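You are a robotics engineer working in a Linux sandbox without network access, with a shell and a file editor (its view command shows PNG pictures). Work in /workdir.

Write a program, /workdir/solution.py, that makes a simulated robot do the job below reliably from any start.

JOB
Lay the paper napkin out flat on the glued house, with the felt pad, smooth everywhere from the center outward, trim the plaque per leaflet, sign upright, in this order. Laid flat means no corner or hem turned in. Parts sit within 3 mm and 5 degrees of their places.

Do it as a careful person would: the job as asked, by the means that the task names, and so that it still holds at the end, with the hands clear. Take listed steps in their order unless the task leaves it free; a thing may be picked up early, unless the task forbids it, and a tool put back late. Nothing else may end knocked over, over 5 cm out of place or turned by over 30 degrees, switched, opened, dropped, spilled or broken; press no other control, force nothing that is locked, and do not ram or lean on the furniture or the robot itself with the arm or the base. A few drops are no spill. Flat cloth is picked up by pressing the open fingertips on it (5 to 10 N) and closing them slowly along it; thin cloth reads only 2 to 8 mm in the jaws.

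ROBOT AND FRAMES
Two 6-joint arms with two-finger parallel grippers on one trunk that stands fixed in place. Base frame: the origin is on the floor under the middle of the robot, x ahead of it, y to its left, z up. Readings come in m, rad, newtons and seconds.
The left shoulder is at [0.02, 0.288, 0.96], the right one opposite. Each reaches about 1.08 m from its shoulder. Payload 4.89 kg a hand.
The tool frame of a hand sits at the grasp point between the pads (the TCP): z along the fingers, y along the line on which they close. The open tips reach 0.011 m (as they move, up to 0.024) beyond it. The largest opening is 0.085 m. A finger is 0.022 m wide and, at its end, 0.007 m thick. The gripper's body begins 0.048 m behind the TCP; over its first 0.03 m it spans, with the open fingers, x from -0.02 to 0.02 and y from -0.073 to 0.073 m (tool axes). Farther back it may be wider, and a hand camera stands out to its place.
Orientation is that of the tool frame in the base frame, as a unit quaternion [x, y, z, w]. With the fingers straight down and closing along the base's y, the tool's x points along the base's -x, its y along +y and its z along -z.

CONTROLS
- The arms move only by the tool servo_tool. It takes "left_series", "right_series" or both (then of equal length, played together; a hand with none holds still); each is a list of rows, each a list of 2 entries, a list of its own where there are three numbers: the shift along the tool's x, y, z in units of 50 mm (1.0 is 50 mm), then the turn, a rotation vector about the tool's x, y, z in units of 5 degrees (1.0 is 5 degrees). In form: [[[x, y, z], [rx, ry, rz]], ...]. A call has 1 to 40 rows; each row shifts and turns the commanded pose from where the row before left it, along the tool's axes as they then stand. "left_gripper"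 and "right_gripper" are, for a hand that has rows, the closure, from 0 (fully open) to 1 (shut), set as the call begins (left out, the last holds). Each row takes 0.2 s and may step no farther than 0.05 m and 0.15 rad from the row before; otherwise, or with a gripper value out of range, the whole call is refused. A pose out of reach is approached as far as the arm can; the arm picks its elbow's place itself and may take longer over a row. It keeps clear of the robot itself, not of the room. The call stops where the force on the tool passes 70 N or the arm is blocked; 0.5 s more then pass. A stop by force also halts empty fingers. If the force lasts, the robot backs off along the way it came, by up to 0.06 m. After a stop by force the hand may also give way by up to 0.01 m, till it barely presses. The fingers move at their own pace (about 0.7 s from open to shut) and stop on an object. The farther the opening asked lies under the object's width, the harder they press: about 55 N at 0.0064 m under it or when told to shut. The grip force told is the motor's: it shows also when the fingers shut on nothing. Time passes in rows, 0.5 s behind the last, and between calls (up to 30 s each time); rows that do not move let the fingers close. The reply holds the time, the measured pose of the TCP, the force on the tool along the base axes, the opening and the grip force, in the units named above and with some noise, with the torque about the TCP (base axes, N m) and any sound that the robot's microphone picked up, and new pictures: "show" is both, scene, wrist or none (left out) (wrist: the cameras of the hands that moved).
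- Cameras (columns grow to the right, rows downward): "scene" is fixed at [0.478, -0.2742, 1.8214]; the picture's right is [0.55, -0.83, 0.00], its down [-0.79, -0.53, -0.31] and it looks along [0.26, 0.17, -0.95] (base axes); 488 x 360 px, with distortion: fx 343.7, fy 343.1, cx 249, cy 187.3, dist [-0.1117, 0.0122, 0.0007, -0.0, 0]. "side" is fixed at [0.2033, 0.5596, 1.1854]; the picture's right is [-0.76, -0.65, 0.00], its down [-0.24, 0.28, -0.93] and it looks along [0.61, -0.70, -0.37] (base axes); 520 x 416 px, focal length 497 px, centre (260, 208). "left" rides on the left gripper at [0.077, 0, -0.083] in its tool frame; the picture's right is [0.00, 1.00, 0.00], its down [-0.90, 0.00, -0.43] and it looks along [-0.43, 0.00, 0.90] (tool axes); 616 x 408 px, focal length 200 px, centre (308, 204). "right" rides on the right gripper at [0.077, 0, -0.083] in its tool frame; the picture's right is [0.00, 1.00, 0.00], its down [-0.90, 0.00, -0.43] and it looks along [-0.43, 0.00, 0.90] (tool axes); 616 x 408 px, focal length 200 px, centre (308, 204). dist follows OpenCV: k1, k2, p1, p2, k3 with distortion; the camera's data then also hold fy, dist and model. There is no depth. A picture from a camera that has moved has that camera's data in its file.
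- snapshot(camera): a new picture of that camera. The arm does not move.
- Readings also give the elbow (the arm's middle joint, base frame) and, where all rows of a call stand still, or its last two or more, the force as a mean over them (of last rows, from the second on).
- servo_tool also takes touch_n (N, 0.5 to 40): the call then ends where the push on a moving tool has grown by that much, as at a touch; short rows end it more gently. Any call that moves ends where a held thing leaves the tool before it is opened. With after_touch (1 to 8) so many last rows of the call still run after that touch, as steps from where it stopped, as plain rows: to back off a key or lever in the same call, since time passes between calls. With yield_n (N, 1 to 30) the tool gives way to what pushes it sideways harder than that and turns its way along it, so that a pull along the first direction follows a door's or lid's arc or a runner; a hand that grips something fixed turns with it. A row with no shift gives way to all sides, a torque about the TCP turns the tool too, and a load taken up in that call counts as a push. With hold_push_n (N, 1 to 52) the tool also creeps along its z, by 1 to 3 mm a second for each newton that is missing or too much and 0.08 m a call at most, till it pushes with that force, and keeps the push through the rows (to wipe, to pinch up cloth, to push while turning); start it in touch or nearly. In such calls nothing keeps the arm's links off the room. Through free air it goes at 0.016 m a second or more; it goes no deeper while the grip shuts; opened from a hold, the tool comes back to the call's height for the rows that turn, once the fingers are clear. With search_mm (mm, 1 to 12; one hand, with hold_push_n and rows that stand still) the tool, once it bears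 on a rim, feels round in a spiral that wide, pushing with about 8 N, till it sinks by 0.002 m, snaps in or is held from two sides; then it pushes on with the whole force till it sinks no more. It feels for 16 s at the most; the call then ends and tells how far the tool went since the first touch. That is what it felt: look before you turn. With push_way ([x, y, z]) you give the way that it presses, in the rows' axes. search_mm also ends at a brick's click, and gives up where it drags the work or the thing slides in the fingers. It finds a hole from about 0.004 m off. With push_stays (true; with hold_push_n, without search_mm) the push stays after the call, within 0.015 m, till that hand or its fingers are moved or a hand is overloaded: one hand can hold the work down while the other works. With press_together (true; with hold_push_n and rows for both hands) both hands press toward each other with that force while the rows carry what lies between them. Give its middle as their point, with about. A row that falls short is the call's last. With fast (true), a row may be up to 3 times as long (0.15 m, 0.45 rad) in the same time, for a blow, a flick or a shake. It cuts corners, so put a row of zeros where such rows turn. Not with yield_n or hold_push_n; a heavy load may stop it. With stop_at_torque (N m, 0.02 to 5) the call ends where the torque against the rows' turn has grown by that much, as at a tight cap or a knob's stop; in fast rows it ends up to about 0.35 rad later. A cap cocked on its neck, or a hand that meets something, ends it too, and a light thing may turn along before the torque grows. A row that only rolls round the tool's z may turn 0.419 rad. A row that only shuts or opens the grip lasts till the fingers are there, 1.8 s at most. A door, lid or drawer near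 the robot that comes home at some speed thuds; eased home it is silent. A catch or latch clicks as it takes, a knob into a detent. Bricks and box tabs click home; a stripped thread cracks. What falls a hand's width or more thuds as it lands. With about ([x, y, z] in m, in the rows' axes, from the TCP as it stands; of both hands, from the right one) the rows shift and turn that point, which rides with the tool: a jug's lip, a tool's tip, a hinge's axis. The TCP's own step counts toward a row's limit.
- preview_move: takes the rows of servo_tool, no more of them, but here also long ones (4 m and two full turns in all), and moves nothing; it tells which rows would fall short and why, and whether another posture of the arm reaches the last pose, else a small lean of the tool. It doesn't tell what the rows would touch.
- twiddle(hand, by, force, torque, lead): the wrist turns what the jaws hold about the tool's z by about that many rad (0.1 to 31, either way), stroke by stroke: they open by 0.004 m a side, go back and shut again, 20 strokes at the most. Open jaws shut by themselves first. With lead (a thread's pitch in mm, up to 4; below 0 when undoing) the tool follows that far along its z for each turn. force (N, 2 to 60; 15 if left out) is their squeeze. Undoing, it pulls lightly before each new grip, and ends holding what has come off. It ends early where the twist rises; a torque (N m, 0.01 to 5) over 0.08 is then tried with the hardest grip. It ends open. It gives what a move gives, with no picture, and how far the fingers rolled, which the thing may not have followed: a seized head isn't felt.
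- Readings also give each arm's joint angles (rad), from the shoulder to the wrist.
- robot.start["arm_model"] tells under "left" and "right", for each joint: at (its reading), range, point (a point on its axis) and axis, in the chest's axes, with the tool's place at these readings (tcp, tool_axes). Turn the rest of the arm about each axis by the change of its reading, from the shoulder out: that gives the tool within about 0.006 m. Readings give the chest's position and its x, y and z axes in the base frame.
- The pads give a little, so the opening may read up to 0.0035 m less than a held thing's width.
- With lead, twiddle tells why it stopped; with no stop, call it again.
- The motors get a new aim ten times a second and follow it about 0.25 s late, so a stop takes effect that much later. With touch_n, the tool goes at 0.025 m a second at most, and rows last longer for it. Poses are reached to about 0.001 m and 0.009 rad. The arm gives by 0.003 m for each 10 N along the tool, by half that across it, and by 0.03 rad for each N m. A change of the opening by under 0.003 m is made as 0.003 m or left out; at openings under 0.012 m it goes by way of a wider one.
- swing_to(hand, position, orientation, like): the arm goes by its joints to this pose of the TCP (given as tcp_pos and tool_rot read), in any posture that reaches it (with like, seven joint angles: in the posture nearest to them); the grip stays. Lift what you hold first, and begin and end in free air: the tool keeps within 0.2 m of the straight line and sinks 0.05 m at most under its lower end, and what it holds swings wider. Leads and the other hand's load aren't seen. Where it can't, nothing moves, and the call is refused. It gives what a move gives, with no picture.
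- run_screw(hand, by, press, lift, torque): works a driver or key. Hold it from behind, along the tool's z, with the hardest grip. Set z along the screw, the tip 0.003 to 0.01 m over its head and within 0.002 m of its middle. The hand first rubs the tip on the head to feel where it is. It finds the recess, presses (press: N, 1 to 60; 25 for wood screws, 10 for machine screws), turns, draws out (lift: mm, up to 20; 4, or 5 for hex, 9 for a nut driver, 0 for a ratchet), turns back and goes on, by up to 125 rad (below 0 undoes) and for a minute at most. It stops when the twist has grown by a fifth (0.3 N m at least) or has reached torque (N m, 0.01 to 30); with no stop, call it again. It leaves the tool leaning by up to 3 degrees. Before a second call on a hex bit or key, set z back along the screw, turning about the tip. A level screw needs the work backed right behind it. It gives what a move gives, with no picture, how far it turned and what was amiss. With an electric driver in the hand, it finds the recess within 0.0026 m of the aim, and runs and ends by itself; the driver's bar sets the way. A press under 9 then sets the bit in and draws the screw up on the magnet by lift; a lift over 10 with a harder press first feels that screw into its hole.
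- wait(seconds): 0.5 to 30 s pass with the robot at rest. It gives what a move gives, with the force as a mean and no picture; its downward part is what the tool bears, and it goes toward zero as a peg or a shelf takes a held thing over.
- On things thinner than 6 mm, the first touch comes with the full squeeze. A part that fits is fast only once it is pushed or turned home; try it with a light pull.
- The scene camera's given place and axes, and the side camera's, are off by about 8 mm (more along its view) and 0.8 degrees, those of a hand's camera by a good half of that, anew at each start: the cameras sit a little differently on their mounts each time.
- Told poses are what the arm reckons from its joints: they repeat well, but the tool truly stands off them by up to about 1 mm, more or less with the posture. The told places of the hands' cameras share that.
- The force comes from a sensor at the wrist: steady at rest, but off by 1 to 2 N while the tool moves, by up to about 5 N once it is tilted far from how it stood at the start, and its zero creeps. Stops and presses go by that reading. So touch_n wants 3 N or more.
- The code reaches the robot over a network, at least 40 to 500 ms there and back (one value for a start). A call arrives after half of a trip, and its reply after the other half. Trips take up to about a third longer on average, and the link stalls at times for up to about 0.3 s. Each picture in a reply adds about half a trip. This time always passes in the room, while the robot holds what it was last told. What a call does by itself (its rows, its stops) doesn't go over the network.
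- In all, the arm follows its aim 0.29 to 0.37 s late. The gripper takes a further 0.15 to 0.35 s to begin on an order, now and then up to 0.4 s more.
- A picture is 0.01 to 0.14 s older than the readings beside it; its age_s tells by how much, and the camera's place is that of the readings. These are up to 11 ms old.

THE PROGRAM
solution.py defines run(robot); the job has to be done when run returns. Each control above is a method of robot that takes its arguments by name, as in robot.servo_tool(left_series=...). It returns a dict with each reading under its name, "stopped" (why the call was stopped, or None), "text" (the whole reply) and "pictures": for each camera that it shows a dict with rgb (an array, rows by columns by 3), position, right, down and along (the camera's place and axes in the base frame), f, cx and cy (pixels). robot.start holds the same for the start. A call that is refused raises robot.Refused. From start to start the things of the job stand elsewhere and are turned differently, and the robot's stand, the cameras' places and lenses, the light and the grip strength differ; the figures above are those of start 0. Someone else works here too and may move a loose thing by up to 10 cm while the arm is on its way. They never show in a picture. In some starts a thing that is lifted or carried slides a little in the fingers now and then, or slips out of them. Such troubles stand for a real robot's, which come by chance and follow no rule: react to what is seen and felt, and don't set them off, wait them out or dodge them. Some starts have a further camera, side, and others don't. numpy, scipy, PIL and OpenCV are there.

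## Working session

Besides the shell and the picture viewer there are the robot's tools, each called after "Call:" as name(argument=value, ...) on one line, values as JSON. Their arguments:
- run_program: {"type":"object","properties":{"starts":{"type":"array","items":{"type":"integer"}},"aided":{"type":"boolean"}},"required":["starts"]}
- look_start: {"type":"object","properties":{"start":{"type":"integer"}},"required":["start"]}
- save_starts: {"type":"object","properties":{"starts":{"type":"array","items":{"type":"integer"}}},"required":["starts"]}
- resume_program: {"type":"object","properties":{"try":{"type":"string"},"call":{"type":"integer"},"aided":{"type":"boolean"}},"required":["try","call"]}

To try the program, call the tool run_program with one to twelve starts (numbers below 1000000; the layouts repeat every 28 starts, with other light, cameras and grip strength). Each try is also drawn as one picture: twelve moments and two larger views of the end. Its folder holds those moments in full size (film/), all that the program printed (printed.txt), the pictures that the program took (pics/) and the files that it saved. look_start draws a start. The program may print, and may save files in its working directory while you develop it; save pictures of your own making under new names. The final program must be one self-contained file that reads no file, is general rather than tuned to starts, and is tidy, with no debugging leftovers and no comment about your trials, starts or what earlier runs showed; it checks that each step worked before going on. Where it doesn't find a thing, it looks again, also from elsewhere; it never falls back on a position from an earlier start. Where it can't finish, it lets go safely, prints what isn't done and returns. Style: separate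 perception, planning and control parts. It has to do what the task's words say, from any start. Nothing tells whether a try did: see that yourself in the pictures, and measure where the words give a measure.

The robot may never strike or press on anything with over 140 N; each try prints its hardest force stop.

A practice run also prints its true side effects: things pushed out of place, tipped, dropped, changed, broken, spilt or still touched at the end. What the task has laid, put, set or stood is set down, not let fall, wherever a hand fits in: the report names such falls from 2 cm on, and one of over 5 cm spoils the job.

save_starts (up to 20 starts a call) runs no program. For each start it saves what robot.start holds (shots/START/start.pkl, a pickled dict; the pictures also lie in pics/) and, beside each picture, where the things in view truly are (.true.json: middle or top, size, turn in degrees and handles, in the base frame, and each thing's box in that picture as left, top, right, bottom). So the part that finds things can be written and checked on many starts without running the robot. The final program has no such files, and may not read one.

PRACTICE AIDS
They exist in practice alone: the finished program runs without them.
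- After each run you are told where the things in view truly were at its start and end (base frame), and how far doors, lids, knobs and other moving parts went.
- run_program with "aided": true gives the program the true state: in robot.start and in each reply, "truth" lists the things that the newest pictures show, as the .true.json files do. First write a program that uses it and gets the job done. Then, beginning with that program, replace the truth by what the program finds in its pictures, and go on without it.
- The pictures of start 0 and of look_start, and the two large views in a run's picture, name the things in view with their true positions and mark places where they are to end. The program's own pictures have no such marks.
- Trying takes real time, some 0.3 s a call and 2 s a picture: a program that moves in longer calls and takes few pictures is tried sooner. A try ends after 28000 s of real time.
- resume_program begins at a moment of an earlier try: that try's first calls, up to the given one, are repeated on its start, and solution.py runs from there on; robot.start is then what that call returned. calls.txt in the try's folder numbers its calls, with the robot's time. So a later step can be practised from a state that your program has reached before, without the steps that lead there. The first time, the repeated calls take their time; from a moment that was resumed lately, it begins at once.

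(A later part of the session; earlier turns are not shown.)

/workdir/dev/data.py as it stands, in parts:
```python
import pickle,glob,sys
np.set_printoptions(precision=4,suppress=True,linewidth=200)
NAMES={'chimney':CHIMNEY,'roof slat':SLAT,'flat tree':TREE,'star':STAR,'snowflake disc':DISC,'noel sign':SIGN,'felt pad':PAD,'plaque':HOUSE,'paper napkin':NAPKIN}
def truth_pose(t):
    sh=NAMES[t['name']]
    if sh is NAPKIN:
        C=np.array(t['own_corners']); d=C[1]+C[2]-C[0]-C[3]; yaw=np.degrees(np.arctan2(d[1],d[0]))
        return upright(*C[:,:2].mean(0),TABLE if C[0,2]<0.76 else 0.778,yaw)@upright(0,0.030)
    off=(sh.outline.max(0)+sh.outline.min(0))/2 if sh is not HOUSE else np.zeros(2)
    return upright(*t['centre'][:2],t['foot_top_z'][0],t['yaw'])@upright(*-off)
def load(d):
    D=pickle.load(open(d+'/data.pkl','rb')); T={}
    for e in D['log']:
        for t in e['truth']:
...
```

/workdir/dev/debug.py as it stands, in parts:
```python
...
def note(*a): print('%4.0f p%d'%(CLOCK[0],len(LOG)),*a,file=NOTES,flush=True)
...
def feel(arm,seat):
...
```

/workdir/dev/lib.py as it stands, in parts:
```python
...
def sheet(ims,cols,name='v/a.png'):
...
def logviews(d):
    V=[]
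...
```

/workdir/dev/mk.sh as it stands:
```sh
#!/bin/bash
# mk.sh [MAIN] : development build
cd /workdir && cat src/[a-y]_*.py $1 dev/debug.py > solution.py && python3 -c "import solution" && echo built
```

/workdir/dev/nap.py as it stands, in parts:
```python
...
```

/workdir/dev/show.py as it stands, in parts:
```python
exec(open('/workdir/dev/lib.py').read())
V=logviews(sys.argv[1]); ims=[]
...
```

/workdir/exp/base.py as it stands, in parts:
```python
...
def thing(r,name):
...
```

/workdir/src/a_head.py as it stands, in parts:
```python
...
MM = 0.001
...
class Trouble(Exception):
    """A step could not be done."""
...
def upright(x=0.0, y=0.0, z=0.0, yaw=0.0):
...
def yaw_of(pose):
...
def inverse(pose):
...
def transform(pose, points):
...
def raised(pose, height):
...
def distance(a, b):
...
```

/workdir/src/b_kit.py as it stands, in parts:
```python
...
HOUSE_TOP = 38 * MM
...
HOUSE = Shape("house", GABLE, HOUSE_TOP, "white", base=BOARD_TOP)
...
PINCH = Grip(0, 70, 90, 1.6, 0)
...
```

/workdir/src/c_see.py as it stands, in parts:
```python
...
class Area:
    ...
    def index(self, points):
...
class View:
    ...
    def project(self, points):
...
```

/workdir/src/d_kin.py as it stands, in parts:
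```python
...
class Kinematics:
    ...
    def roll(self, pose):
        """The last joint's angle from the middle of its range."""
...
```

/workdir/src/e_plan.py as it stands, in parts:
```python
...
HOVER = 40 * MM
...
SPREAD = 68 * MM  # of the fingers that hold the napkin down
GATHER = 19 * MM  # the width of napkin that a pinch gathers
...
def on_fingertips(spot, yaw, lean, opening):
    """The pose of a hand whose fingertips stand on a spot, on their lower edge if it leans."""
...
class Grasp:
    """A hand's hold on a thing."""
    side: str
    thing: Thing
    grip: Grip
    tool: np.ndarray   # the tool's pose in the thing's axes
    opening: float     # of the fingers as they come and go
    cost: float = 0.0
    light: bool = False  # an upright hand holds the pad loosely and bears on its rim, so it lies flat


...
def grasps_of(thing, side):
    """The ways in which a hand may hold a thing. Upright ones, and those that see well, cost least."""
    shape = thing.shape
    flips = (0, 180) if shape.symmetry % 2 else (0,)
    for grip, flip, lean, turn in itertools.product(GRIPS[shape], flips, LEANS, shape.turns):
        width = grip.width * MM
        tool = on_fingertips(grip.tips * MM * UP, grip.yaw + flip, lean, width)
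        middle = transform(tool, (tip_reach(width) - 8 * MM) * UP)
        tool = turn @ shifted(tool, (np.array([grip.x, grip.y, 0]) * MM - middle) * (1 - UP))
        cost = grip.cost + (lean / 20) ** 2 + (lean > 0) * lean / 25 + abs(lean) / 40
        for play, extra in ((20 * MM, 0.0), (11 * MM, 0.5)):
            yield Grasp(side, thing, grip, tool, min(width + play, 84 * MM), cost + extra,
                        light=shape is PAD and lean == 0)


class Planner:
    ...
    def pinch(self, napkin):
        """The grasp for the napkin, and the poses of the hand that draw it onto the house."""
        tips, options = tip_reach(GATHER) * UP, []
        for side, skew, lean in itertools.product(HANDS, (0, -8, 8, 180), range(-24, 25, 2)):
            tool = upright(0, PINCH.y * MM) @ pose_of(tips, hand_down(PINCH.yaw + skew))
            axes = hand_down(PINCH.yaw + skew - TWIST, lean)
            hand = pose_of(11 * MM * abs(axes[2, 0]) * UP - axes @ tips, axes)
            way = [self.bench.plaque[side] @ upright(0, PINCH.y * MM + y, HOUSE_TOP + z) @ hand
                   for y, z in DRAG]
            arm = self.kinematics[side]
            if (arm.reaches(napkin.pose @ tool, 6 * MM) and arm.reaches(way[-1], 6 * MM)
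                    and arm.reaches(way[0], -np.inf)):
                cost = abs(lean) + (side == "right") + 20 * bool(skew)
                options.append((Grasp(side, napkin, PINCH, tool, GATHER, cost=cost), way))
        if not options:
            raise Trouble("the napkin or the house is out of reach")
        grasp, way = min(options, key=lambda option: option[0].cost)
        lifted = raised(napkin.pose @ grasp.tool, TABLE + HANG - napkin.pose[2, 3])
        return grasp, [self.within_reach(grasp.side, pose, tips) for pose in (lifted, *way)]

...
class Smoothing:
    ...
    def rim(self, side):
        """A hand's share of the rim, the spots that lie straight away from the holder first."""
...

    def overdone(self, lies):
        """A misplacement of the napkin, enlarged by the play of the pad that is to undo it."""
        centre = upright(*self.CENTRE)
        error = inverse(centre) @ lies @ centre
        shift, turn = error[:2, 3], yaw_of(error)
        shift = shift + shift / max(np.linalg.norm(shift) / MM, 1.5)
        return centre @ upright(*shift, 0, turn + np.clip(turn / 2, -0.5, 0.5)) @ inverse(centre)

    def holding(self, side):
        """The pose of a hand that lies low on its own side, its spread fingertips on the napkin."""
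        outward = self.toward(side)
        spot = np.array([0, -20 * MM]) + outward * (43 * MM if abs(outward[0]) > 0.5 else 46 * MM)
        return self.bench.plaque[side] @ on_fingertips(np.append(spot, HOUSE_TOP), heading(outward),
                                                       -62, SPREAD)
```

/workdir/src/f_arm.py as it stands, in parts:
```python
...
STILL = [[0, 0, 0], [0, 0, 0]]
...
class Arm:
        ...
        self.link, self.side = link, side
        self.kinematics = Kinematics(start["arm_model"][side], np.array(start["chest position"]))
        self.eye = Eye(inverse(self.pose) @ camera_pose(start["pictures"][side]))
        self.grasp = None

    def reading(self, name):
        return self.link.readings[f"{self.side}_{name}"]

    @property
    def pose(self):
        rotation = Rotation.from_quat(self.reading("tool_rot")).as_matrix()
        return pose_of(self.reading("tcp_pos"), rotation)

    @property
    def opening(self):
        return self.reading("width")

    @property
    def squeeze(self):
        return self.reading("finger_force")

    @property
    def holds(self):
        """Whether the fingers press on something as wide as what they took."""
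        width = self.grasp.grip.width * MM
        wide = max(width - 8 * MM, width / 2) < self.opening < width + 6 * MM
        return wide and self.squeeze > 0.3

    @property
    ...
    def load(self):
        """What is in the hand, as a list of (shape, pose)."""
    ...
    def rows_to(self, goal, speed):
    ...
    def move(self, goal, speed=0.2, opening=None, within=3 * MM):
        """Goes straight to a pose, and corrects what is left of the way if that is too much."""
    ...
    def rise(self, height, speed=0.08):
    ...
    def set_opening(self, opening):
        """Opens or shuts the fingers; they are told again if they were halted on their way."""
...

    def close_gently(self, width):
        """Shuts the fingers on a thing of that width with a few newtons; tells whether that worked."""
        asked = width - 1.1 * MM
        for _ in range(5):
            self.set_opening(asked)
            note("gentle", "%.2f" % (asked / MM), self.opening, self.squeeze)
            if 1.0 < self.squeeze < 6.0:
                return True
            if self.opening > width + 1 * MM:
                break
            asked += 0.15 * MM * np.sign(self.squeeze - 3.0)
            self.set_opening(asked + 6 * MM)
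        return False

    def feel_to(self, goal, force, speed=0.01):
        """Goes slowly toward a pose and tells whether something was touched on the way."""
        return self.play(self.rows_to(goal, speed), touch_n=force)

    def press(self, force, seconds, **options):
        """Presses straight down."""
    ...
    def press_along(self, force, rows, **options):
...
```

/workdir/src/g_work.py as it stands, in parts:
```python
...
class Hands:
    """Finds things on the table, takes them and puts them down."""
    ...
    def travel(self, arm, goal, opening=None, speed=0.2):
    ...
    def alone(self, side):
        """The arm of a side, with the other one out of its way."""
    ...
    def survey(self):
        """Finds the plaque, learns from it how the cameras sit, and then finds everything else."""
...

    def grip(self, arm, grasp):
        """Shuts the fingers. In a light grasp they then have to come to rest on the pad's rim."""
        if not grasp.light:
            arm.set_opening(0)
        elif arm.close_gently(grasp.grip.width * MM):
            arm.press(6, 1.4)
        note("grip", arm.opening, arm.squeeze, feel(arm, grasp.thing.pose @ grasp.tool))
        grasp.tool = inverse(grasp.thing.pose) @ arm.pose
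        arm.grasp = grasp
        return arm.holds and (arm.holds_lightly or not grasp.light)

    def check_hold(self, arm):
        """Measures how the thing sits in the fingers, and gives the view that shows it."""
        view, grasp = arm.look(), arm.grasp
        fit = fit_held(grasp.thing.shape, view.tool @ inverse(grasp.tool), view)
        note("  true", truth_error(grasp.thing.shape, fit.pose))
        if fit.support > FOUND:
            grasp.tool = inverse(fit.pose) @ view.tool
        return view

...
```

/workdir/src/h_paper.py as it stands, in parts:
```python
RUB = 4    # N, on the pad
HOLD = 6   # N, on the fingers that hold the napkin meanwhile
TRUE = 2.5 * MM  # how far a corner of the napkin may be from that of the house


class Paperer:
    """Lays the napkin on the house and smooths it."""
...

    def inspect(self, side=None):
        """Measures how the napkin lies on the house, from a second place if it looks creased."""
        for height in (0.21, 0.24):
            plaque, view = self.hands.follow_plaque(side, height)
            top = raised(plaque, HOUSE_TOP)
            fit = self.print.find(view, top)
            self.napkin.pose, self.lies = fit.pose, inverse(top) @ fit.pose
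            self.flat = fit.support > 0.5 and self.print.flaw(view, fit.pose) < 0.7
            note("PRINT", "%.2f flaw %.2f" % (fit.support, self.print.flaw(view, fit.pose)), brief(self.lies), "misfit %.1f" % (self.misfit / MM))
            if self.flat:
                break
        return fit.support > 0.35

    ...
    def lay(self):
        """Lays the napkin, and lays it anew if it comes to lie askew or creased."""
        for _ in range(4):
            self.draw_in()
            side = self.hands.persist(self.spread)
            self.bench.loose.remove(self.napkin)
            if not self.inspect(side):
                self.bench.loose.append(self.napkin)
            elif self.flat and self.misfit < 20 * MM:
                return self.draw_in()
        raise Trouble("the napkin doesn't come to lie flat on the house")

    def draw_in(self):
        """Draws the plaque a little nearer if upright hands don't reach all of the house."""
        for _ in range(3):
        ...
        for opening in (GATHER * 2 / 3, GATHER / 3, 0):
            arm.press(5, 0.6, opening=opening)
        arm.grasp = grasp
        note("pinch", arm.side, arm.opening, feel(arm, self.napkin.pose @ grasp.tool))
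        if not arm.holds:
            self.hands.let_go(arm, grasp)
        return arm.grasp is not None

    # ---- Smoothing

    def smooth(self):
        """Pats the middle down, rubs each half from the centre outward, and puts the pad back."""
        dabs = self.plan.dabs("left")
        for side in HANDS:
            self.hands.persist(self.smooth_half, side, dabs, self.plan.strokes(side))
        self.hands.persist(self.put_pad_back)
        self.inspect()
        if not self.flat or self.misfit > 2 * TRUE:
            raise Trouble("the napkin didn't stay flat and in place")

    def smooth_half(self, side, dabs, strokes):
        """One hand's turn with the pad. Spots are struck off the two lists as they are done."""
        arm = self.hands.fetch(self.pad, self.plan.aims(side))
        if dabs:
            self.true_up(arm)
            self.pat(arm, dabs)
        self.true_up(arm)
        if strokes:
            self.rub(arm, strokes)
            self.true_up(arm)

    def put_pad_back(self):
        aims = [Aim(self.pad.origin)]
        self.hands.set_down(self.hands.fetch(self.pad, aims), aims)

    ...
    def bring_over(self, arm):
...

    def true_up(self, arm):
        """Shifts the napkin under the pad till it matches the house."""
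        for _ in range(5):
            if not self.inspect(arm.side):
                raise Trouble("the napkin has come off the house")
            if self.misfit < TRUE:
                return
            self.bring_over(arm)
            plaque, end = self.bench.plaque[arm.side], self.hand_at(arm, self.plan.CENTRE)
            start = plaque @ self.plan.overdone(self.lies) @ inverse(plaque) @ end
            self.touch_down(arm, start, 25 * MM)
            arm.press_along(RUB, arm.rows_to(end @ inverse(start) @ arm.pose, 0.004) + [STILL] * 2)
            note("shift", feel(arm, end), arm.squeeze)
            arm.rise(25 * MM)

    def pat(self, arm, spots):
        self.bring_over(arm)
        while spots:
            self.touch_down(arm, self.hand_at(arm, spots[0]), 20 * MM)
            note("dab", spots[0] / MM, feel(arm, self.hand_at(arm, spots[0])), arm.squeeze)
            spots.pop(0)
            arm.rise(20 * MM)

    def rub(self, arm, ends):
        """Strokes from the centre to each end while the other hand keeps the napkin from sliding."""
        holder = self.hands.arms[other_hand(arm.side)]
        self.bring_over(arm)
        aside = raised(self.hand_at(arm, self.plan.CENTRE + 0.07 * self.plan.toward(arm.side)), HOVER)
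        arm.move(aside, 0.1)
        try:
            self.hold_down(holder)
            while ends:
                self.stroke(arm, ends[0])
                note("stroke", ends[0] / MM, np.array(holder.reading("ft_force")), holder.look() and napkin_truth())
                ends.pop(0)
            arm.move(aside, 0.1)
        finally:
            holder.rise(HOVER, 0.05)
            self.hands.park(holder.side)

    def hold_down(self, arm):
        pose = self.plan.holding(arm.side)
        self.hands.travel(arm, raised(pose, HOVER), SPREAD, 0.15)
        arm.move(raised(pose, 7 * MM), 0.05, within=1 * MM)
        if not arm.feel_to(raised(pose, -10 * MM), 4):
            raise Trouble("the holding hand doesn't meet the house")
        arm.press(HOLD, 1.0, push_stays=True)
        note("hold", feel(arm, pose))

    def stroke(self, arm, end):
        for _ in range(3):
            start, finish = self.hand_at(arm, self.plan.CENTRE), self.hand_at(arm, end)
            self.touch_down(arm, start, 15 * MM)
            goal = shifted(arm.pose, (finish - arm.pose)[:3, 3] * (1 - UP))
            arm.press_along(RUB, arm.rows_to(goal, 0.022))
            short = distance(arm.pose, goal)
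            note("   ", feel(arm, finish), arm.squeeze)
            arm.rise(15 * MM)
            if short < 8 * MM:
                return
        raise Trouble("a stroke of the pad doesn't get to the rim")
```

```bash
cd /workdir
cat > dev/ed.py <<'E'
def sub(f,a,b,n=1):
    f='/workdir/src/'+f; s=open(f).read(); assert s.count(a)>=1,(f,a); open(f,'w').write(s.replace(a,b) if n==0 else s.replace(a,b,n))
def cut(f,a,b,new=''):
    f='/workdir/src/'+f; s=open(f).read(); i=s.index(a); j=s.index(b,i+1) if b else len(s); open(f,'w').write(s[:i]+new+s[j:])
E
python3 - <<'E'
exec(open('dev/ed.py').read())
cut('f_arm.py','    def close_gently(','    def feel_to(','''    def close_gently(self, width):
        """Shuts the fingers on a thing of that width with about 2 N; tells whether that worked."""
        asked = width - 0.8 * MM
        for _ in range(6):
            self.set_opening(asked)
            note("gentle", "%.2f" % (asked / MM), self.opening, self.squeeze)
            if self.opening > width + 1 * MM:
                break
            if 1.0 < self.squeeze < 3.2:
                return True
            asked += 0.08 * MM * np.sign(self.squeeze - 2.0)
            self.set_opening(asked + 6 * MM)
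        return False

''')
cut('f_arm.py','    @property\n    def holds(self):','    @property\n    def load(','''    @property
    def holds(self):
        """Whether the fingers still press on something as wide as what they took."""
        width = self.grasp.width
        if self.grasp.light:
            return self.squeeze > 0.8 or self.opening > width - 0.25 * MM
        return max(width - 6 * MM, 0.8 * MM) < self.opening < width + 6 * MM

    @property
    def holds_lightly(self):
        return self.opening < self.grasp.width + 0.8 * MM and self.squeeze < 9

''')
sub('e_plan.py','''    opening: float     # of the fingers as they come and go
''','''    width: float       # of the fingers as they hold it
    opening: float     # and as they come and go
''')
sub('e_plan.py','yield Grasp(side, thing, grip, tool, min(','yield Grasp(side, thing, grip, tool, width, min(')
sub('e_plan.py','Grasp(side, napkin, PINCH, tool, GATHER, cost=cost)','Grasp(side, napkin, PINCH, tool, PINCH.width * MM, GATHER, cost)')
cut('g_work.py','    def grip(self, arm, grasp):','    def check_hold(','''    def grip(self, arm, grasp):
        """Shuts the fingers. In a light grasp they then have to come to rest on the pad's rim."""
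        if not grasp.light:
            arm.set_opening(0)
        elif arm.close_gently(grasp.width):
            grasp.width = arm.opening
            arm.press(3, 1.6)
        else:
            return False
        note("grip", arm.opening, arm.squeeze, feel(arm, grasp.thing.pose @ grasp.tool))
        grasp.tool = inverse(grasp.thing.pose) @ arm.pose
        arm.grasp = grasp
        return arm.holds and (arm.holds_lightly or not grasp.light)

''')
sub('e_plan.py','''    def holding(self, side):''','''    def nudging(self, side):
        """The pose of an upright hand with its spread fingertips on either side of the centre."""
        spot = np.append(self.CENTRE, HOUSE_TOP)
        return self.bench.plaque[side] @ on_fingertips(spot, self.yaw, 0, SPREAD)

    def holding(self, side):''')
f='h_paper.py'
sub(f,'''            elif self.flat and self.misfit < 20 * MM:
                return self.draw_in()
''','''            elif self.flat and self.misfit < 20 * MM:
                self.draw_in()
                self.true_up(side, TRUE)
                if self.flat:
                    return
''')
cut(f,'    def true_up(self, arm):','    def pat(')
sub(f,'''    # ---- Smoothing
''','''    def true_up(self, side, tolerance):
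        """Slides the napkin with two fingertips till it matches the house."""
        for _ in range(4):
            if self.misfit < tolerance or not self.flat:
                return
            arm, plaque, end = self.hands.alone(side), self.bench.plaque[side], self.plan.nudging(side)
            start = plaque @ self.plan.overdone(self.lies) @ inverse(plaque) @ end
            self.lay_fingers(arm, start)
            arm.press(RUB, 0.8)
            arm.press_along(RUB, arm.rows_to(end @ inverse(start) @ arm.pose, 0.004) + [STILL] * 2)
            note("shift", feel(arm, end))
            arm.rise(HOVER, 0.05)
            self.inspect(side)

    def lay_fingers(self, arm, pose):
        """Sets the spread fingertips on the napkin."""
        self.hands.travel(arm, raised(pose, HOVER), SPREAD, 0.15)
        arm.move(raised(pose, 7 * MM), 0.05, within=1 * MM)
        if not arm.feel_to(raised(pose, -10 * MM), 3):
            raise Trouble("the fingers don't meet the house")

    # ---- Smoothing
''')
cut(f,'    def hold_down(','    def stroke(')
sub(f,'''            self.hold_down(holder)
''','''            self.lay_fingers(holder, self.plan.holding(holder.side))
            holder.press(HOLD, 1.0, push_stays=True)
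''')
cut(f,'        if dabs:\n','    def put_pad_back','''        self.bring_over(arm)
        self.pat(arm, dabs)
        self.rub(arm, strokes)
        note("half", self.inspect(side))

''')
sub(f,'''    def pat(self, arm, spots):
        self.bring_over(arm)
''','''    def pat(self, arm, spots):
''')
sub(f,'''        self.bring_over(arm)
        aside =''','''        aside =''')
sub(f,'''        self.inspect()
        if not self.flat or self.misfit > 2 * TRUE:''','''        self.inspect("left")
        self.true_up("left", 2 * TRUE)
        if not self.flat or self.misfit > 4 * TRUE:''')
E
cat > dev/run_paper.py <<'E'
def run(robot):
    hands=Hands(robot); hands.survey(); p=Paperer(hands)
    try: p.lay(); p.smooth()
    except Trouble as t: note('TROUBLE',t)
E
cat > dev/n.sh <<'E'
#!/bin/bash
# n.sh RUNGLOB PATTERN : compact notes
for d in /workdir/runs/$1; do echo "== $(basename $d)"; grep -E "$2" $d/notes.txt | sed -E 's/follow (l|r)[a-z]+ ([0-9.]+) \([^)]*\) \[[^]]*\]/\1 \2/; s/ 0\.0 \| -?0\.0 -?0\.0//; s/  +/ /g; s/\[ /[/g' | cut -c1-${3:-140}; done
E
chmod +x dev/n.sh; dev/mk.sh dev/run_paper.py
```

```text
built
```

Call:
run_program(starts=[15,2], aided=true)

```text
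start 15: the program ran to its end; ended at 539 s after 311 calls; force stops 0; side effects: none; picture: runs/064_start15/film.png
truly, at the start (base frame, m): paper napkin middle [0.782, 0.172, 0.741], its own corners [[0.714, 0.226, 0.74], [0.714, 0.118, 0.74], [0.822, 0.118, 0.74], [0.823, 0.226, 0.741]], 100% lying open; glued house top [0.844, -0.041, 0.778], turned -90.0 degrees; felt pad middle [0.951, 0.247, 0.759], turned -100.0 degrees; plaque middle [0.856, -0.041, 0.759], turned -90.0 degrees; roof slat middle [0.921, -0.246, 0.756], turned 162.0 degrees; roof slat middle [0.69, -0.347, 0.756], turned -89.0 degrees; chimney middle [0.871, -0.495, 0.755], turned 178.0 degrees; flat tree middle [0.754, -0.36, 0.753], turned -1.0 degrees; flat tree middle [0.9, -0.328, 0.753], turned 83.0 degrees; star middle [0.799, -0.24, 0.75], turned -163.0 degrees; snowflake disc middle [0.743, 0.271, 0.75], turned -21.0 degrees; noel sign middle [0.766, -0.538, 0.75], turned -13.0 degrees; gold tree middle [0.727, 0.357, 0.772], turned 180.0 degrees; tiny house middle [0.727, 0.425, 0.773], turned -84.0 degrees
truly, at the end (base frame, m): paper napkin middle [0.804, -0.03, 0.779], its own corners [[0.735, 0.022, 0.778], [0.742, -0.084, 0.785], [0.843, -0.075, 0.783], [0.843, 0.019, 0.784]], 100% lying open; glued house top [0.808, -0.03, 0.778], turned -89.0 degrees; felt pad middle [0.952, 0.248, 0.759], turned -100.0 degrees; plaque middle [0.82, -0.03, 0.759], turned -89.0 degrees; roof slat middle [0.921, -0.246, 0.756], turned 162.0 degrees; roof slat middle [0.69, -0.347, 0.756], turned -89.0 degrees; chimney middle [0.871, -0.495, 0.755], turned 178.0 degrees; flat tree middle [0.754, -0.36, 0.753], turned -1.0 degrees; flat tree middle [0.9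, -0.328, 0.753], turned 83.0 degrees; star middle [0.799, -0.24, 0.75], turned -163.0 degrees; snowflake disc middle [0.743, 0.271, 0.75], turned -21.0 degrees; noel sign middle [0.766, -0.538, 0.75], turned -13.0 degrees; leaflet middle [1.18, -0.115, 0.873], turned -86.0 degrees; gold tree middle [0.727, 0.357, 0.772], turned 180.0 degrees

start 2: the program ran to its end; ended at 569 s after 315 calls; force stops 0; side effects: none; picture: runs/064_start2/film.png
truly, at the start (base frame, m): paper napkin middle [0.732, 0.222, 0.741], its own corners [[0.664, 0.276, 0.74], [0.664, 0.168, 0.74], [0.772, 0.168, 0.74], [0.772, 0.276, 0.741]], 100% lying open; glued house top [0.861, 0.005, 0.778], turned 2.0 degrees; felt pad middle [0.896, 0.276, 0.759], turned 34.0 degrees; plaque middle [0.861, 0.017, 0.759], turned 2.0 degrees; roof slat middle [0.678, -0.089, 0.756], turned -69.0 degrees; roof slat middle [0.813, -0.239, 0.756], turned -81.0 degrees; chimney middle [0.803, -0.345, 0.755], turned 107.0 degrees; flat tree middle [0.714, -0.216, 0.753], turned 178.0 degrees; flat tree middle [0.994, -0.256, 0.753], turned -16.0 degrees; star middle [0.859, -0.421, 0.75], turned -19.0 degrees; snowflake disc middle [0.621, 0.188, 0.75], turned -41.0 degrees; noel sign middle [0.691, -0.432, 0.75], turned 131.0 degrees; gold tree middle [0.677, 0.407, 0.772], turned -180.0 degrees
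truly, at the end (base frame, m): paper napkin middle [0.839, 0.004, 0.779], its own corners [[0.791, -0.065, 0.781], [0.889, -0.055, 0.787], [0.887, 0.042, 0.783], [0.793, 0.041, 0.781]], 96% lying open; glued house top [0.84, 0.007, 0.778], turned 1.0 degrees; felt pad middle [0.895, 0.275, 0.759], turned 35.0 degrees; plaque middle [0.84, 0.019, 0.759], turned 1.0 degrees; roof slat middle [0.678, -0.089, 0.756], turned -69.0 degrees; roof slat middle [0.813, -0.239, 0.756], turned -81.0 degrees; chimney middle [0.803, -0.345, 0.755], turned 107.0 degrees; flat tree middle [0.714, -0.216, 0.753], turned 178.0 degrees; flat tree middle [0.994, -0.256, 0.753], turned -16.0 degrees; star middle [0.859, -0.421, 0.75], turned -19.0 degrees; snowflake disc middle [0.621, 0.188, 0.75], turned -41.0 degrees; noel sign middle [0.691, -0.432, 0.75], turned 131.0 degrees; leaflet middle [1.144, 0.007, 0.873], turned -90.0 degrees
```

```bash
cd /workdir; dev/n.sh '064*' 'follow|PRINT|TROUBLE|SLIP|gentle|grip|stroke|draw|STOP'
```

```text
== 064_start15
 74 p16 draw [-42. 6. 0.] [1.7 -0.5 2.1] rot0.3 F[3.1 -0.5 1.2] 
 78 p17 r 0.68 nap d[-199.8 -24.8] rot-2 L[0 0 0 1] z[-38 -38 -38 -37] top-35 open1.0
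 86 p17 draw [-12. -2. 0.] [0.7 0.4 1.4] rot0.4 F[2.8 2.6 1.4] 
 90 p18 r 0.73 nap d[-202.3 -24.2] rot-1 L[0 0 0 1] z[-38 -38 -38 -37] top-35 open1.0
 98 p18 draw [-8. 0. 0.] [0.9 0. 0.5] rot0.2 F[3.4 -0.1 2.4] 
 102 p19 r 0.72 nap d[-202.2 -18.2] rot-1 L[0 0 0 1] z[-38 -38 -38 -37] top-35 open1.0
 155 p23 l 0.63 nap d[-4.7 2.6] rot-2 L[0 0 -4 0] z[0 0 4 7] top8 open1.0
 155 p23 PRINT 0.74 flaw 0.40 (-6.2 3.3 -2.2) misfit 10.9
 169 p24 l 0.58 nap d[2.8 -1.6] rot2 L[0 0 -6 -1] z[0 0 5 15] top15 open1.0
 169 p24 PRINT 0.79 flaw 0.43 (2.0 -1.0 0.5) misfit 3.1
 181 p25 l 0.61 nap d[0.6 -0. ] rot1 L[0 0 -6 -1] z[0 0 5 16] top16 open1.0
 181 p25 PRINT 0.78 flaw 0.43 (-0.0 1.0 -0.5) misfit 1.6
 194 p28 gentle 27.20 0.0281 3.0
 196 p28 grip 0.0281 2.5 [-0.5 0.3 -0.8] rot0.4 F[0.1 0.1 3. ] 
 290 p31 stroke [-43. -11.7] [-0.5 1.2 7. ] nap d[0.1 1. ] rot2 L[-1 -3 -5 -1] z[0 3 1 7] top13 open1.0
 299 p32 stroke [-43. -41.3] [0.1 1.7 6.8] nap d[-0.2 1. ] rot2 L[0 -3 -5 -1] z[0 3 1 7] top13 open1.0
 308 p33 stroke [-43. 18.] [0. 1.5 6.6] nap d[-0.2 1.5] rot2 L[-1 -3 -5 -1] z[0 3 1 5] top11 open1.0
 318 p34 stroke [-43. -71.] [-0.7 1.3 6.8] nap d[-0.2 1. ] rot2 L[0 -3 -5 -1] z[0 3 1 5] top11 open1.0
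 328 p35 stroke [-28.7 34. ] [-0.2 1.9 6.5] nap d[-0.4 1.5] rot2 L[0 -3 -5 -1] z[0 3 1 6] top8 open1.0
 338 p36 stroke [-14.3 -71. ] [0. 2. 6.4] nap d[-0.7 1. ] rot2 L[-1 -3 -6 -1] z[0 3 1 6] top8 open1.0
 349 p37 stroke [-14.3 50. ] [0.5 2.1 6. ] nap d[-0.2 1.5] rot2 L[-2 -4 -9 0] z[3 3 1 7] top7 open1.0
 358 p38 l 0.62 nap d[0.1 1. ] rot1 L[0 -4 -9 0] z[3 2 1 7] top7 open1.0
 358 p38 PRINT 0.77 flaw 0.37 (-0.0 1.7 0.5) misfit 2.3
 387 p42 gentle 27.20 0.0281 2.5
 389 p42 grip 0.0281 2.7 [0.7 -0.1 0. ] rot0.8 F[0.3 -0.7 3.3] 
 416 p45 stroke [43. -11.7] [0.5 0.4 5.7] nap d[-0.4 1. ] rot1 L[0 -4 -7 0] z[0 2 1 1] top7 open1.0
 425 p46 stroke [43. -41.3] [0.1 0.3 6. ] nap d[-0.8 1.2] rot1 L[0 -5 -8 0] z[0 2 5 1] top7 open1.0
 434 p47 stroke [43. 18.] [0.3 0.6 5.5] nap d[-1.1 1. ] rot1 L[0 -6 -10 0] z[0 1 1 1] top8 open1.0
 445 p48 stroke [43. -71.] [-0.2 0.6 5.4] nap d[-1.4 1. ] rot1 L[-1 -6 -10 0] z[0 3 0 1] top7 open1.0
 454 p49 stroke [28.7 34. ] [0.2 0.6 5.7] nap d[-1.3 1.3] rot1 L[-1 -6 -10 -1] z[0 3 2 2] top7 open1.0
 464 p50 stroke [14.3 -71. ] [-0.3 0.5 5.6] nap d[-1.5 1.3] rot1 L[-2 -6 -10 -1] z[0 7 2 2] top7 open1.0
 474 p51 stroke [14.3 50. ] [0. 0.8 5.8] nap d[-1.2 1.3] rot0 L[-2 -7 -12 0] z[0 7 4 1] top7 open1.0
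 485 p52 stroke [6. 66.] [0.2 0.7 5.7] nap d[-1.5 1.3] rot0 L[-2 -7 -13 0] z[0 7 5 1] top7 open1.0
 494 p53 r 0.68 nap d[-1.5 0.8] rot1 L[-2 -7 -14 0] z[0 7 5 6] top7 open1.0
 494 p53 PRINT 0.65 flaw 0.63 (-1.0 1.3 0.0) misfit 1.7
 522 p57 gentle 27.20 0.0281 1.9
 524 p57 grip 0.0281 2.0 [-0.9 0.4 -0.7] rot0.4 F[-1.1 0.6 3. ] 
 539 p60 l 0.69 nap d[-1.5 0.8] rot1 L[-2 -7 -14 0] z[0 7 5 6] top7 open1.0
 539 p60 PRINT 0.76 flaw 0.38 (0.0 2.0 0.0) misfit 2.0
== 064_start2
 83 p16 draw [-24. 4. 0.] [1. 0.3 2.6] rot0.4 F[1.5 -1.6 1.6] 
 87 p17 l 0.81 nap d[-88.4 204.6] rot-91 L[0 0 0 0] z[-38 -38 -38 -37] top-35 open1.0
 145 p21 l 0.71 nap d[-1.2 2. ] rot2 L[0 0 -4 0] z[0 0 4 5] top9 open1.0
 145 p21 PRINT 0.67 flaw 0.57 (-0.8 1.6 1.7) misfit 3.8
 158 p22 l 0.67 nap d[-1.6 1.9] rot4 L[-5 -11 -8 0] z[11 23 7 4] top23 open0.98
 158 p22 PRINT 0.74 flaw 0.59 (0.3 0.0 1.7) misfit 3.3
 172 p23 l 0.75 nap d[-1.3 1.9] rot4 L[-4 -13 -8 0] z[8 18 6 3] top23 open0.97
 172 p23 PRINT 0.66 flaw 0.56 (-0.0 -0.0 1.7) misfit 3.0
 185 p24 l 0.74 nap d[-0.6 2.7] rot2 L[-4 -15 -9 0] z[9 13 7 3] top21 open0.97
 185 p24 PRINT 0.74 flaw 0.49 (0.3 1.0 0.2) misfit 1.4
 197 p27 gentle 27.20 0.028 2.5
 199 p27 grip 0.028 2.6 [-0.1 -0.2 -0.5] rot0.0 F[-0.7 -0.5 2.7] 
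 302 p30 stroke [0. 66.] [0.6 0.8 6.2] nap d[-0.3 1.9] rot3 L[-4 -11 -14 -1] z[1 3 5 6] top8 open0.97
 313 p31 stroke [14.3 50. ] [0.8 0.9 6.1] nap d[-0.3 1.9] rot3 L[-4 -11 -14 -1] z[1 3 3 7] top8 open0.97
 324 p32 stroke [-14.3 50. ] [1. 0.6 6.2] nap d[-0.3 1.9] rot3 L[-4 -11 -12 -1] z[1 2 3 4] top8 open0.97
 334 p33 stroke [28.7 34. ] [0.9 0.6 6.6] nap d[-0.8 1.9] rot3 L[-5 -11 -13 -1] z[1 1 2 4] top8 open0.97
 346 p34 stroke [-28.7 34. ] [1. 0.4 6.2] nap d[-0.7 2.2] rot3 L[-5 -11 -13 0] z[1 2 2 2] top8 open0.97
 356 p35 stroke [43. 18.] [1.3 0.7 6.4] nap d[-0.4 2.2] rot3 L[-4 -11 -13 0] z[1 1 2 2] top8 open0.97
 366 p36 stroke [-43. 18.] [0.7 0.5 6.3] nap d[-0.8 1.9] rot3 L[-5 -11 -13 -1] z[1 1 2 2] top8 open0.97
 375 p37 stroke [43. -6.] [1. 0.4 6.5] nap d[-0.8 1.9] rot3 L[-5 -11 -13 -1] z[1 1 2 2] top8 open0.97
 386 p38 stroke [-43. -6.] [1.1 0.3 6.3] nap d[-0.8 1.9] rot3 L[-5 -11 -13 -1] z[2 1 2 2] top8 open0.97
 396 p39 l 0.79 nap d[-0.8 1.9] rot3 L[-5 -11 -13 -1] z[5 2 2 2] top8 open0.97
 396 p39 PRINT 0.59 flaw 0.48 (0.3 1.3 0.5) misfit 2.1
 426 p43 gentle 27.20 0.028 2.7
 428 p43 grip 0.028 2.8 [0.2 -0.1 -0.5] rot0.6 F[0.3 0. 3.2] 
 457 p46 stroke [-14.3 -71. ] [-5.5 -2.7 6.7] nap d[-1.1 1.9] rot3 L[-8 -11 -13 -1] z[4 9 2 1] top9 open0.96
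 467 p47 stroke [14.3 -71. ] [-5.6 -3. 5.1] nap d[-1.2 2.2] rot3 L[-7 -13 -13 -2] z[5 7 2 1] top8 open0.96
 478 p48 stroke [43. -71.] [-5.6 -1.3 7. ] nap d[-1.3 1.5] rot3 L[-10 -11 -13 -1] z[0 9 2 1] top9 open0.96
 490 p49 stroke [-43. -71.] [-5.7 -2.5 5.1] nap d[-1.4 1.7] rot2 L[-9 -11 -13 -2] z[1 9 3 1] top9 open0.96
 500 p50 stroke [43. -41.3] [-5.8 -2. 6.7] nap d[-1.5 1.5] rot2 L[-9 -12 -14 -2] z[3 9 3 1] top9 open0.96
 511 p51 stroke [-43. -41.3] [-6. -2.4 6.6] nap d[-1.7 1.7] rot2 L[-9 -11 -14 -2] z[3 9 3 1] top9 open0.96
 522 p52 r 0.76 nap d[-1.7 1.7] rot2 L[-9 -11 -14 -2] z[3 9 5 3] top9 open0.96
 522 p52 PRINT 0.56 flaw 0.66 (-1.3 2.3 -1.5) misfit 5.2
 551 p56 gentle 27.20 0.028 2.7
 554 p56 grip 0.028 2.1 [1.2 0.3 -0.7] rot0.1 F[-1.1 -0.2 2.9] 
 568 p59 l 0.78 nap d[-1.7 1.7] rot2 L[-9 -11 -14 -2] z[3 9 5 3] top9 open0.96
 568 p59 PRINT 0.57 flaw 0.43 (-1.0 2.0 -0.2) misfit 2.6
```

```bash
cd /workdir; python3 dev/nap.py 5 '064_start15:23,24,25,38,60' '064_start2:21,22,24,39,59'
```

```text
(no output)
```

View /workdir/v/a.png

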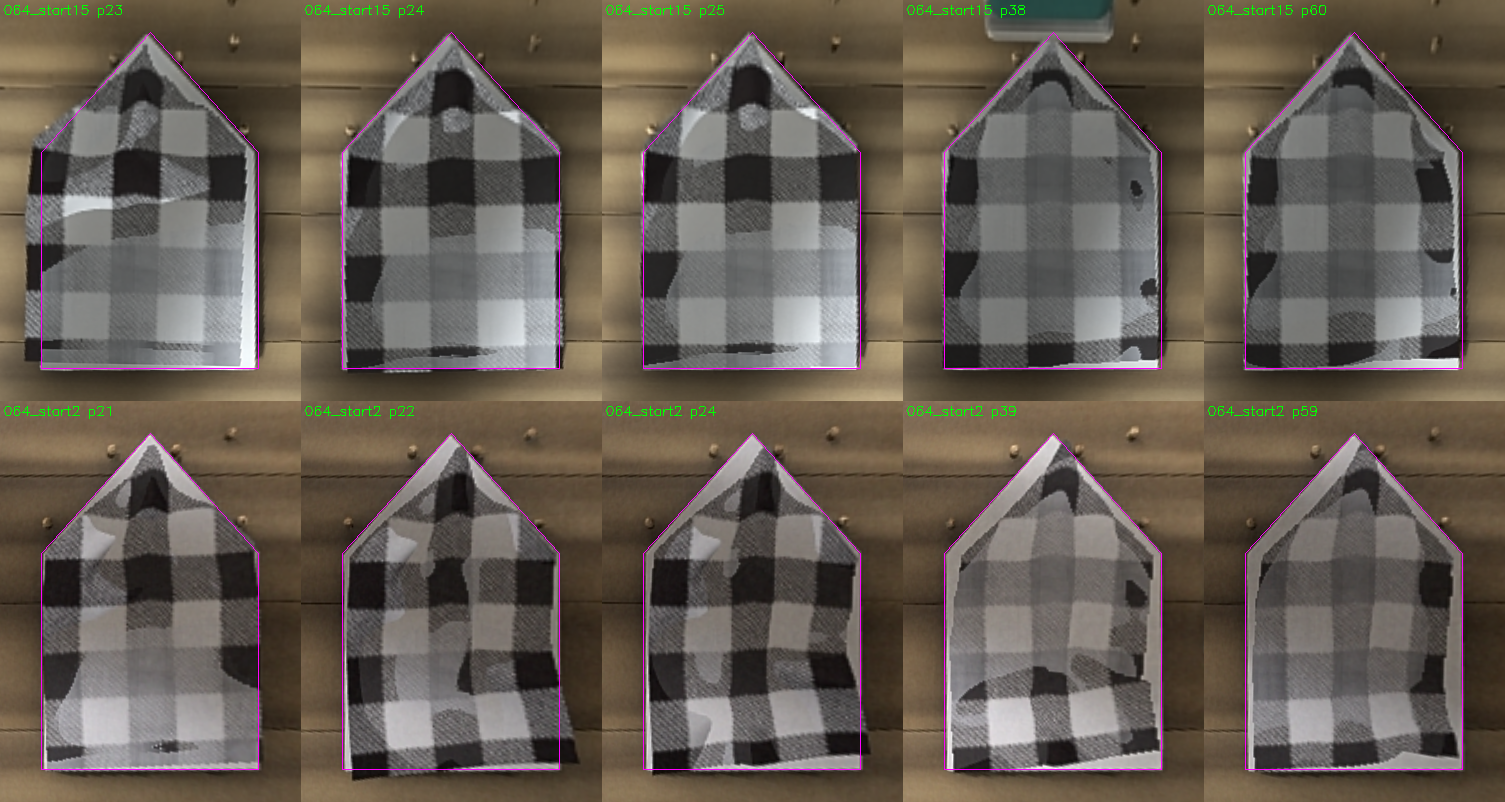

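```bash
cd /workdir; cat > dev/crop.py <<'E'
exec(open('/workdir/dev/lib.py').read())
# crop.py cols scale RUN:p,p : raw crops round the house
ims=[]; s=float(sys.argv[2])
for a in sys.argv[3:]:
    r,ps=a.split(':'); V=logviews(r)
    for p in map(int,ps.split(',')):
        v=V[p-1 if p>0 else p]; T=[truth_pose(t) for t in v.truth if t['name']=='plaque'][0]
        q=v.project(transform(T,HOUSE.corners)); lo=np.maximum(q.min(0)-10,0).astype(int); hi=(q.max(0)+10).astype(int)
        im=cv2.resize(v.rgb[lo[1]:hi[1],lo[0]:hi[0],::-1].astype(np.uint8),None,fx=s,fy=s,interpolation=cv2.INTER_CUBIC)
        cv2.putText(im,'%s p%d'%(r,p),(3,14),0,0.45,(0,255,0),1); ims.append(im)
sheet(ims,int(sys.argv[1]))
E
python3 dev/crop.py 3 2.4 '064_start15:51,53,60'
```

```text
(no output)
```

View /workdir/v/a.png

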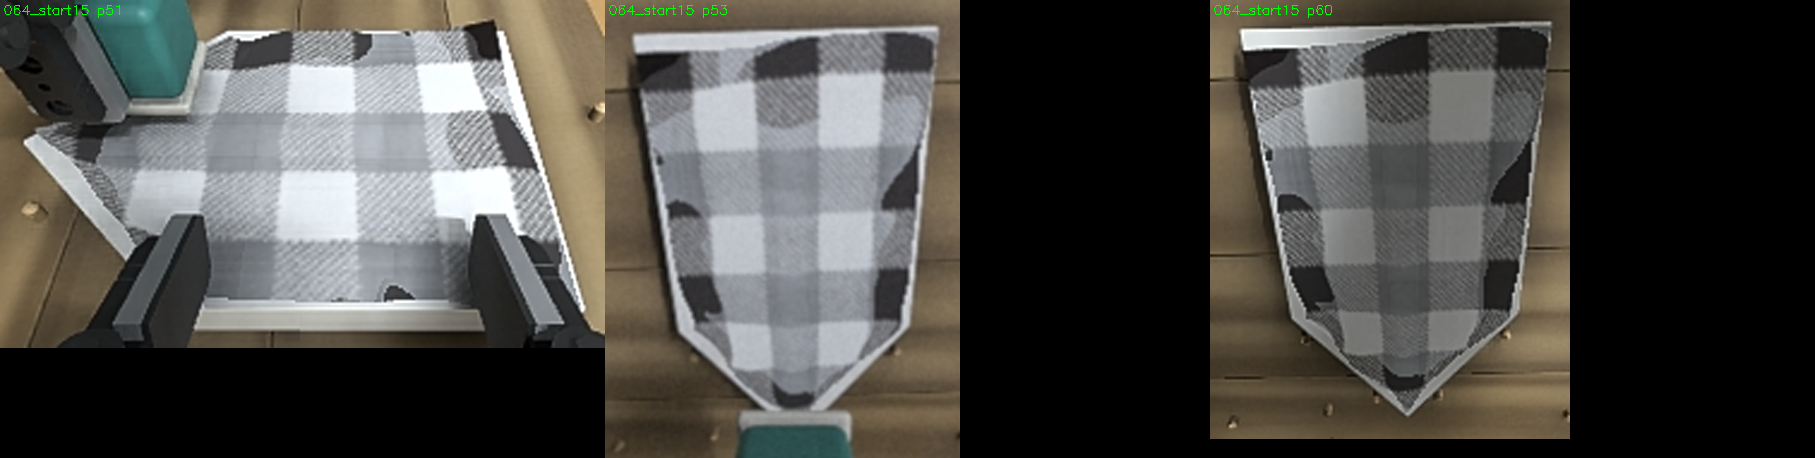

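```bash
cd /workdir
python3 - <<'E'
exec(open('dev/ed.py').read())
cut('e_plan.py','    def nudging(self, side):','    def holding(','''    def nudging(self, side):
        """The pose of an upright hand with its fingertips spread across the house at its centre."""
        poses = [self.bench.plaque[side] @ on_fingertips(np.append(self.CENTRE, HOUSE_TOP), yaw, 0, SPREAD)
                 for yaw in (90, -90)]
        return min(poses, key=lambda pose: abs(self.kinematics[side].roll(pose)))

''')
cut('e_plan.py','    def overdone(self, lies):','    def nudging(')
f='h_paper.py'
sub(f,'''TRUE = 2.5 * MM  # how far a corner of the napkin may be from that of the house
''','')
cut(f,'    @property\n    def misfit','    def inspect(','''    def lies_within(self, offset, turn):
        """Whether the napkin is flat, and its centre and its turn are that near to the house's."""
        centre = upright(*self.plan.CENTRE)
        return (self.flat and distance(self.lies @ centre, centre) < offset
                and abs(yaw_of(self.lies)) < turn)

''')
sub(f,', "misfit %.1f" % (self.misfit / MM))',')')
sub(f,'''            elif self.flat and self.misfit < 20 * MM:
                self.draw_in()
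                self.true_up(side, TRUE)
                if self.flat:
                    return
''','''            elif self.lies_within(15 * MM, 12):
                self.draw_in()
                self.true_up(side, 2 * MM, 2.5)
                if self.lies_within(4 * MM, 5):
                    return
''')
sub(f,'def true_up(self, side, tolerance):','def true_up(self, side, offset, turn):')
sub(f,'if self.misfit < tolerance or not self.flat:','if self.lies_within(offset, turn) or not self.flat:')
sub(f,'self.plan.overdone(self.lies)','self.lies')
sub(f,'''        self.true_up("left", 2 * TRUE)
        if not self.flat or self.misfit > 4 * TRUE:''','''        self.true_up("left", 3 * MM, 4)
        if not self.lies_within(6 * MM, 6):''')
E
dev/mk.sh
```

```text
built
```

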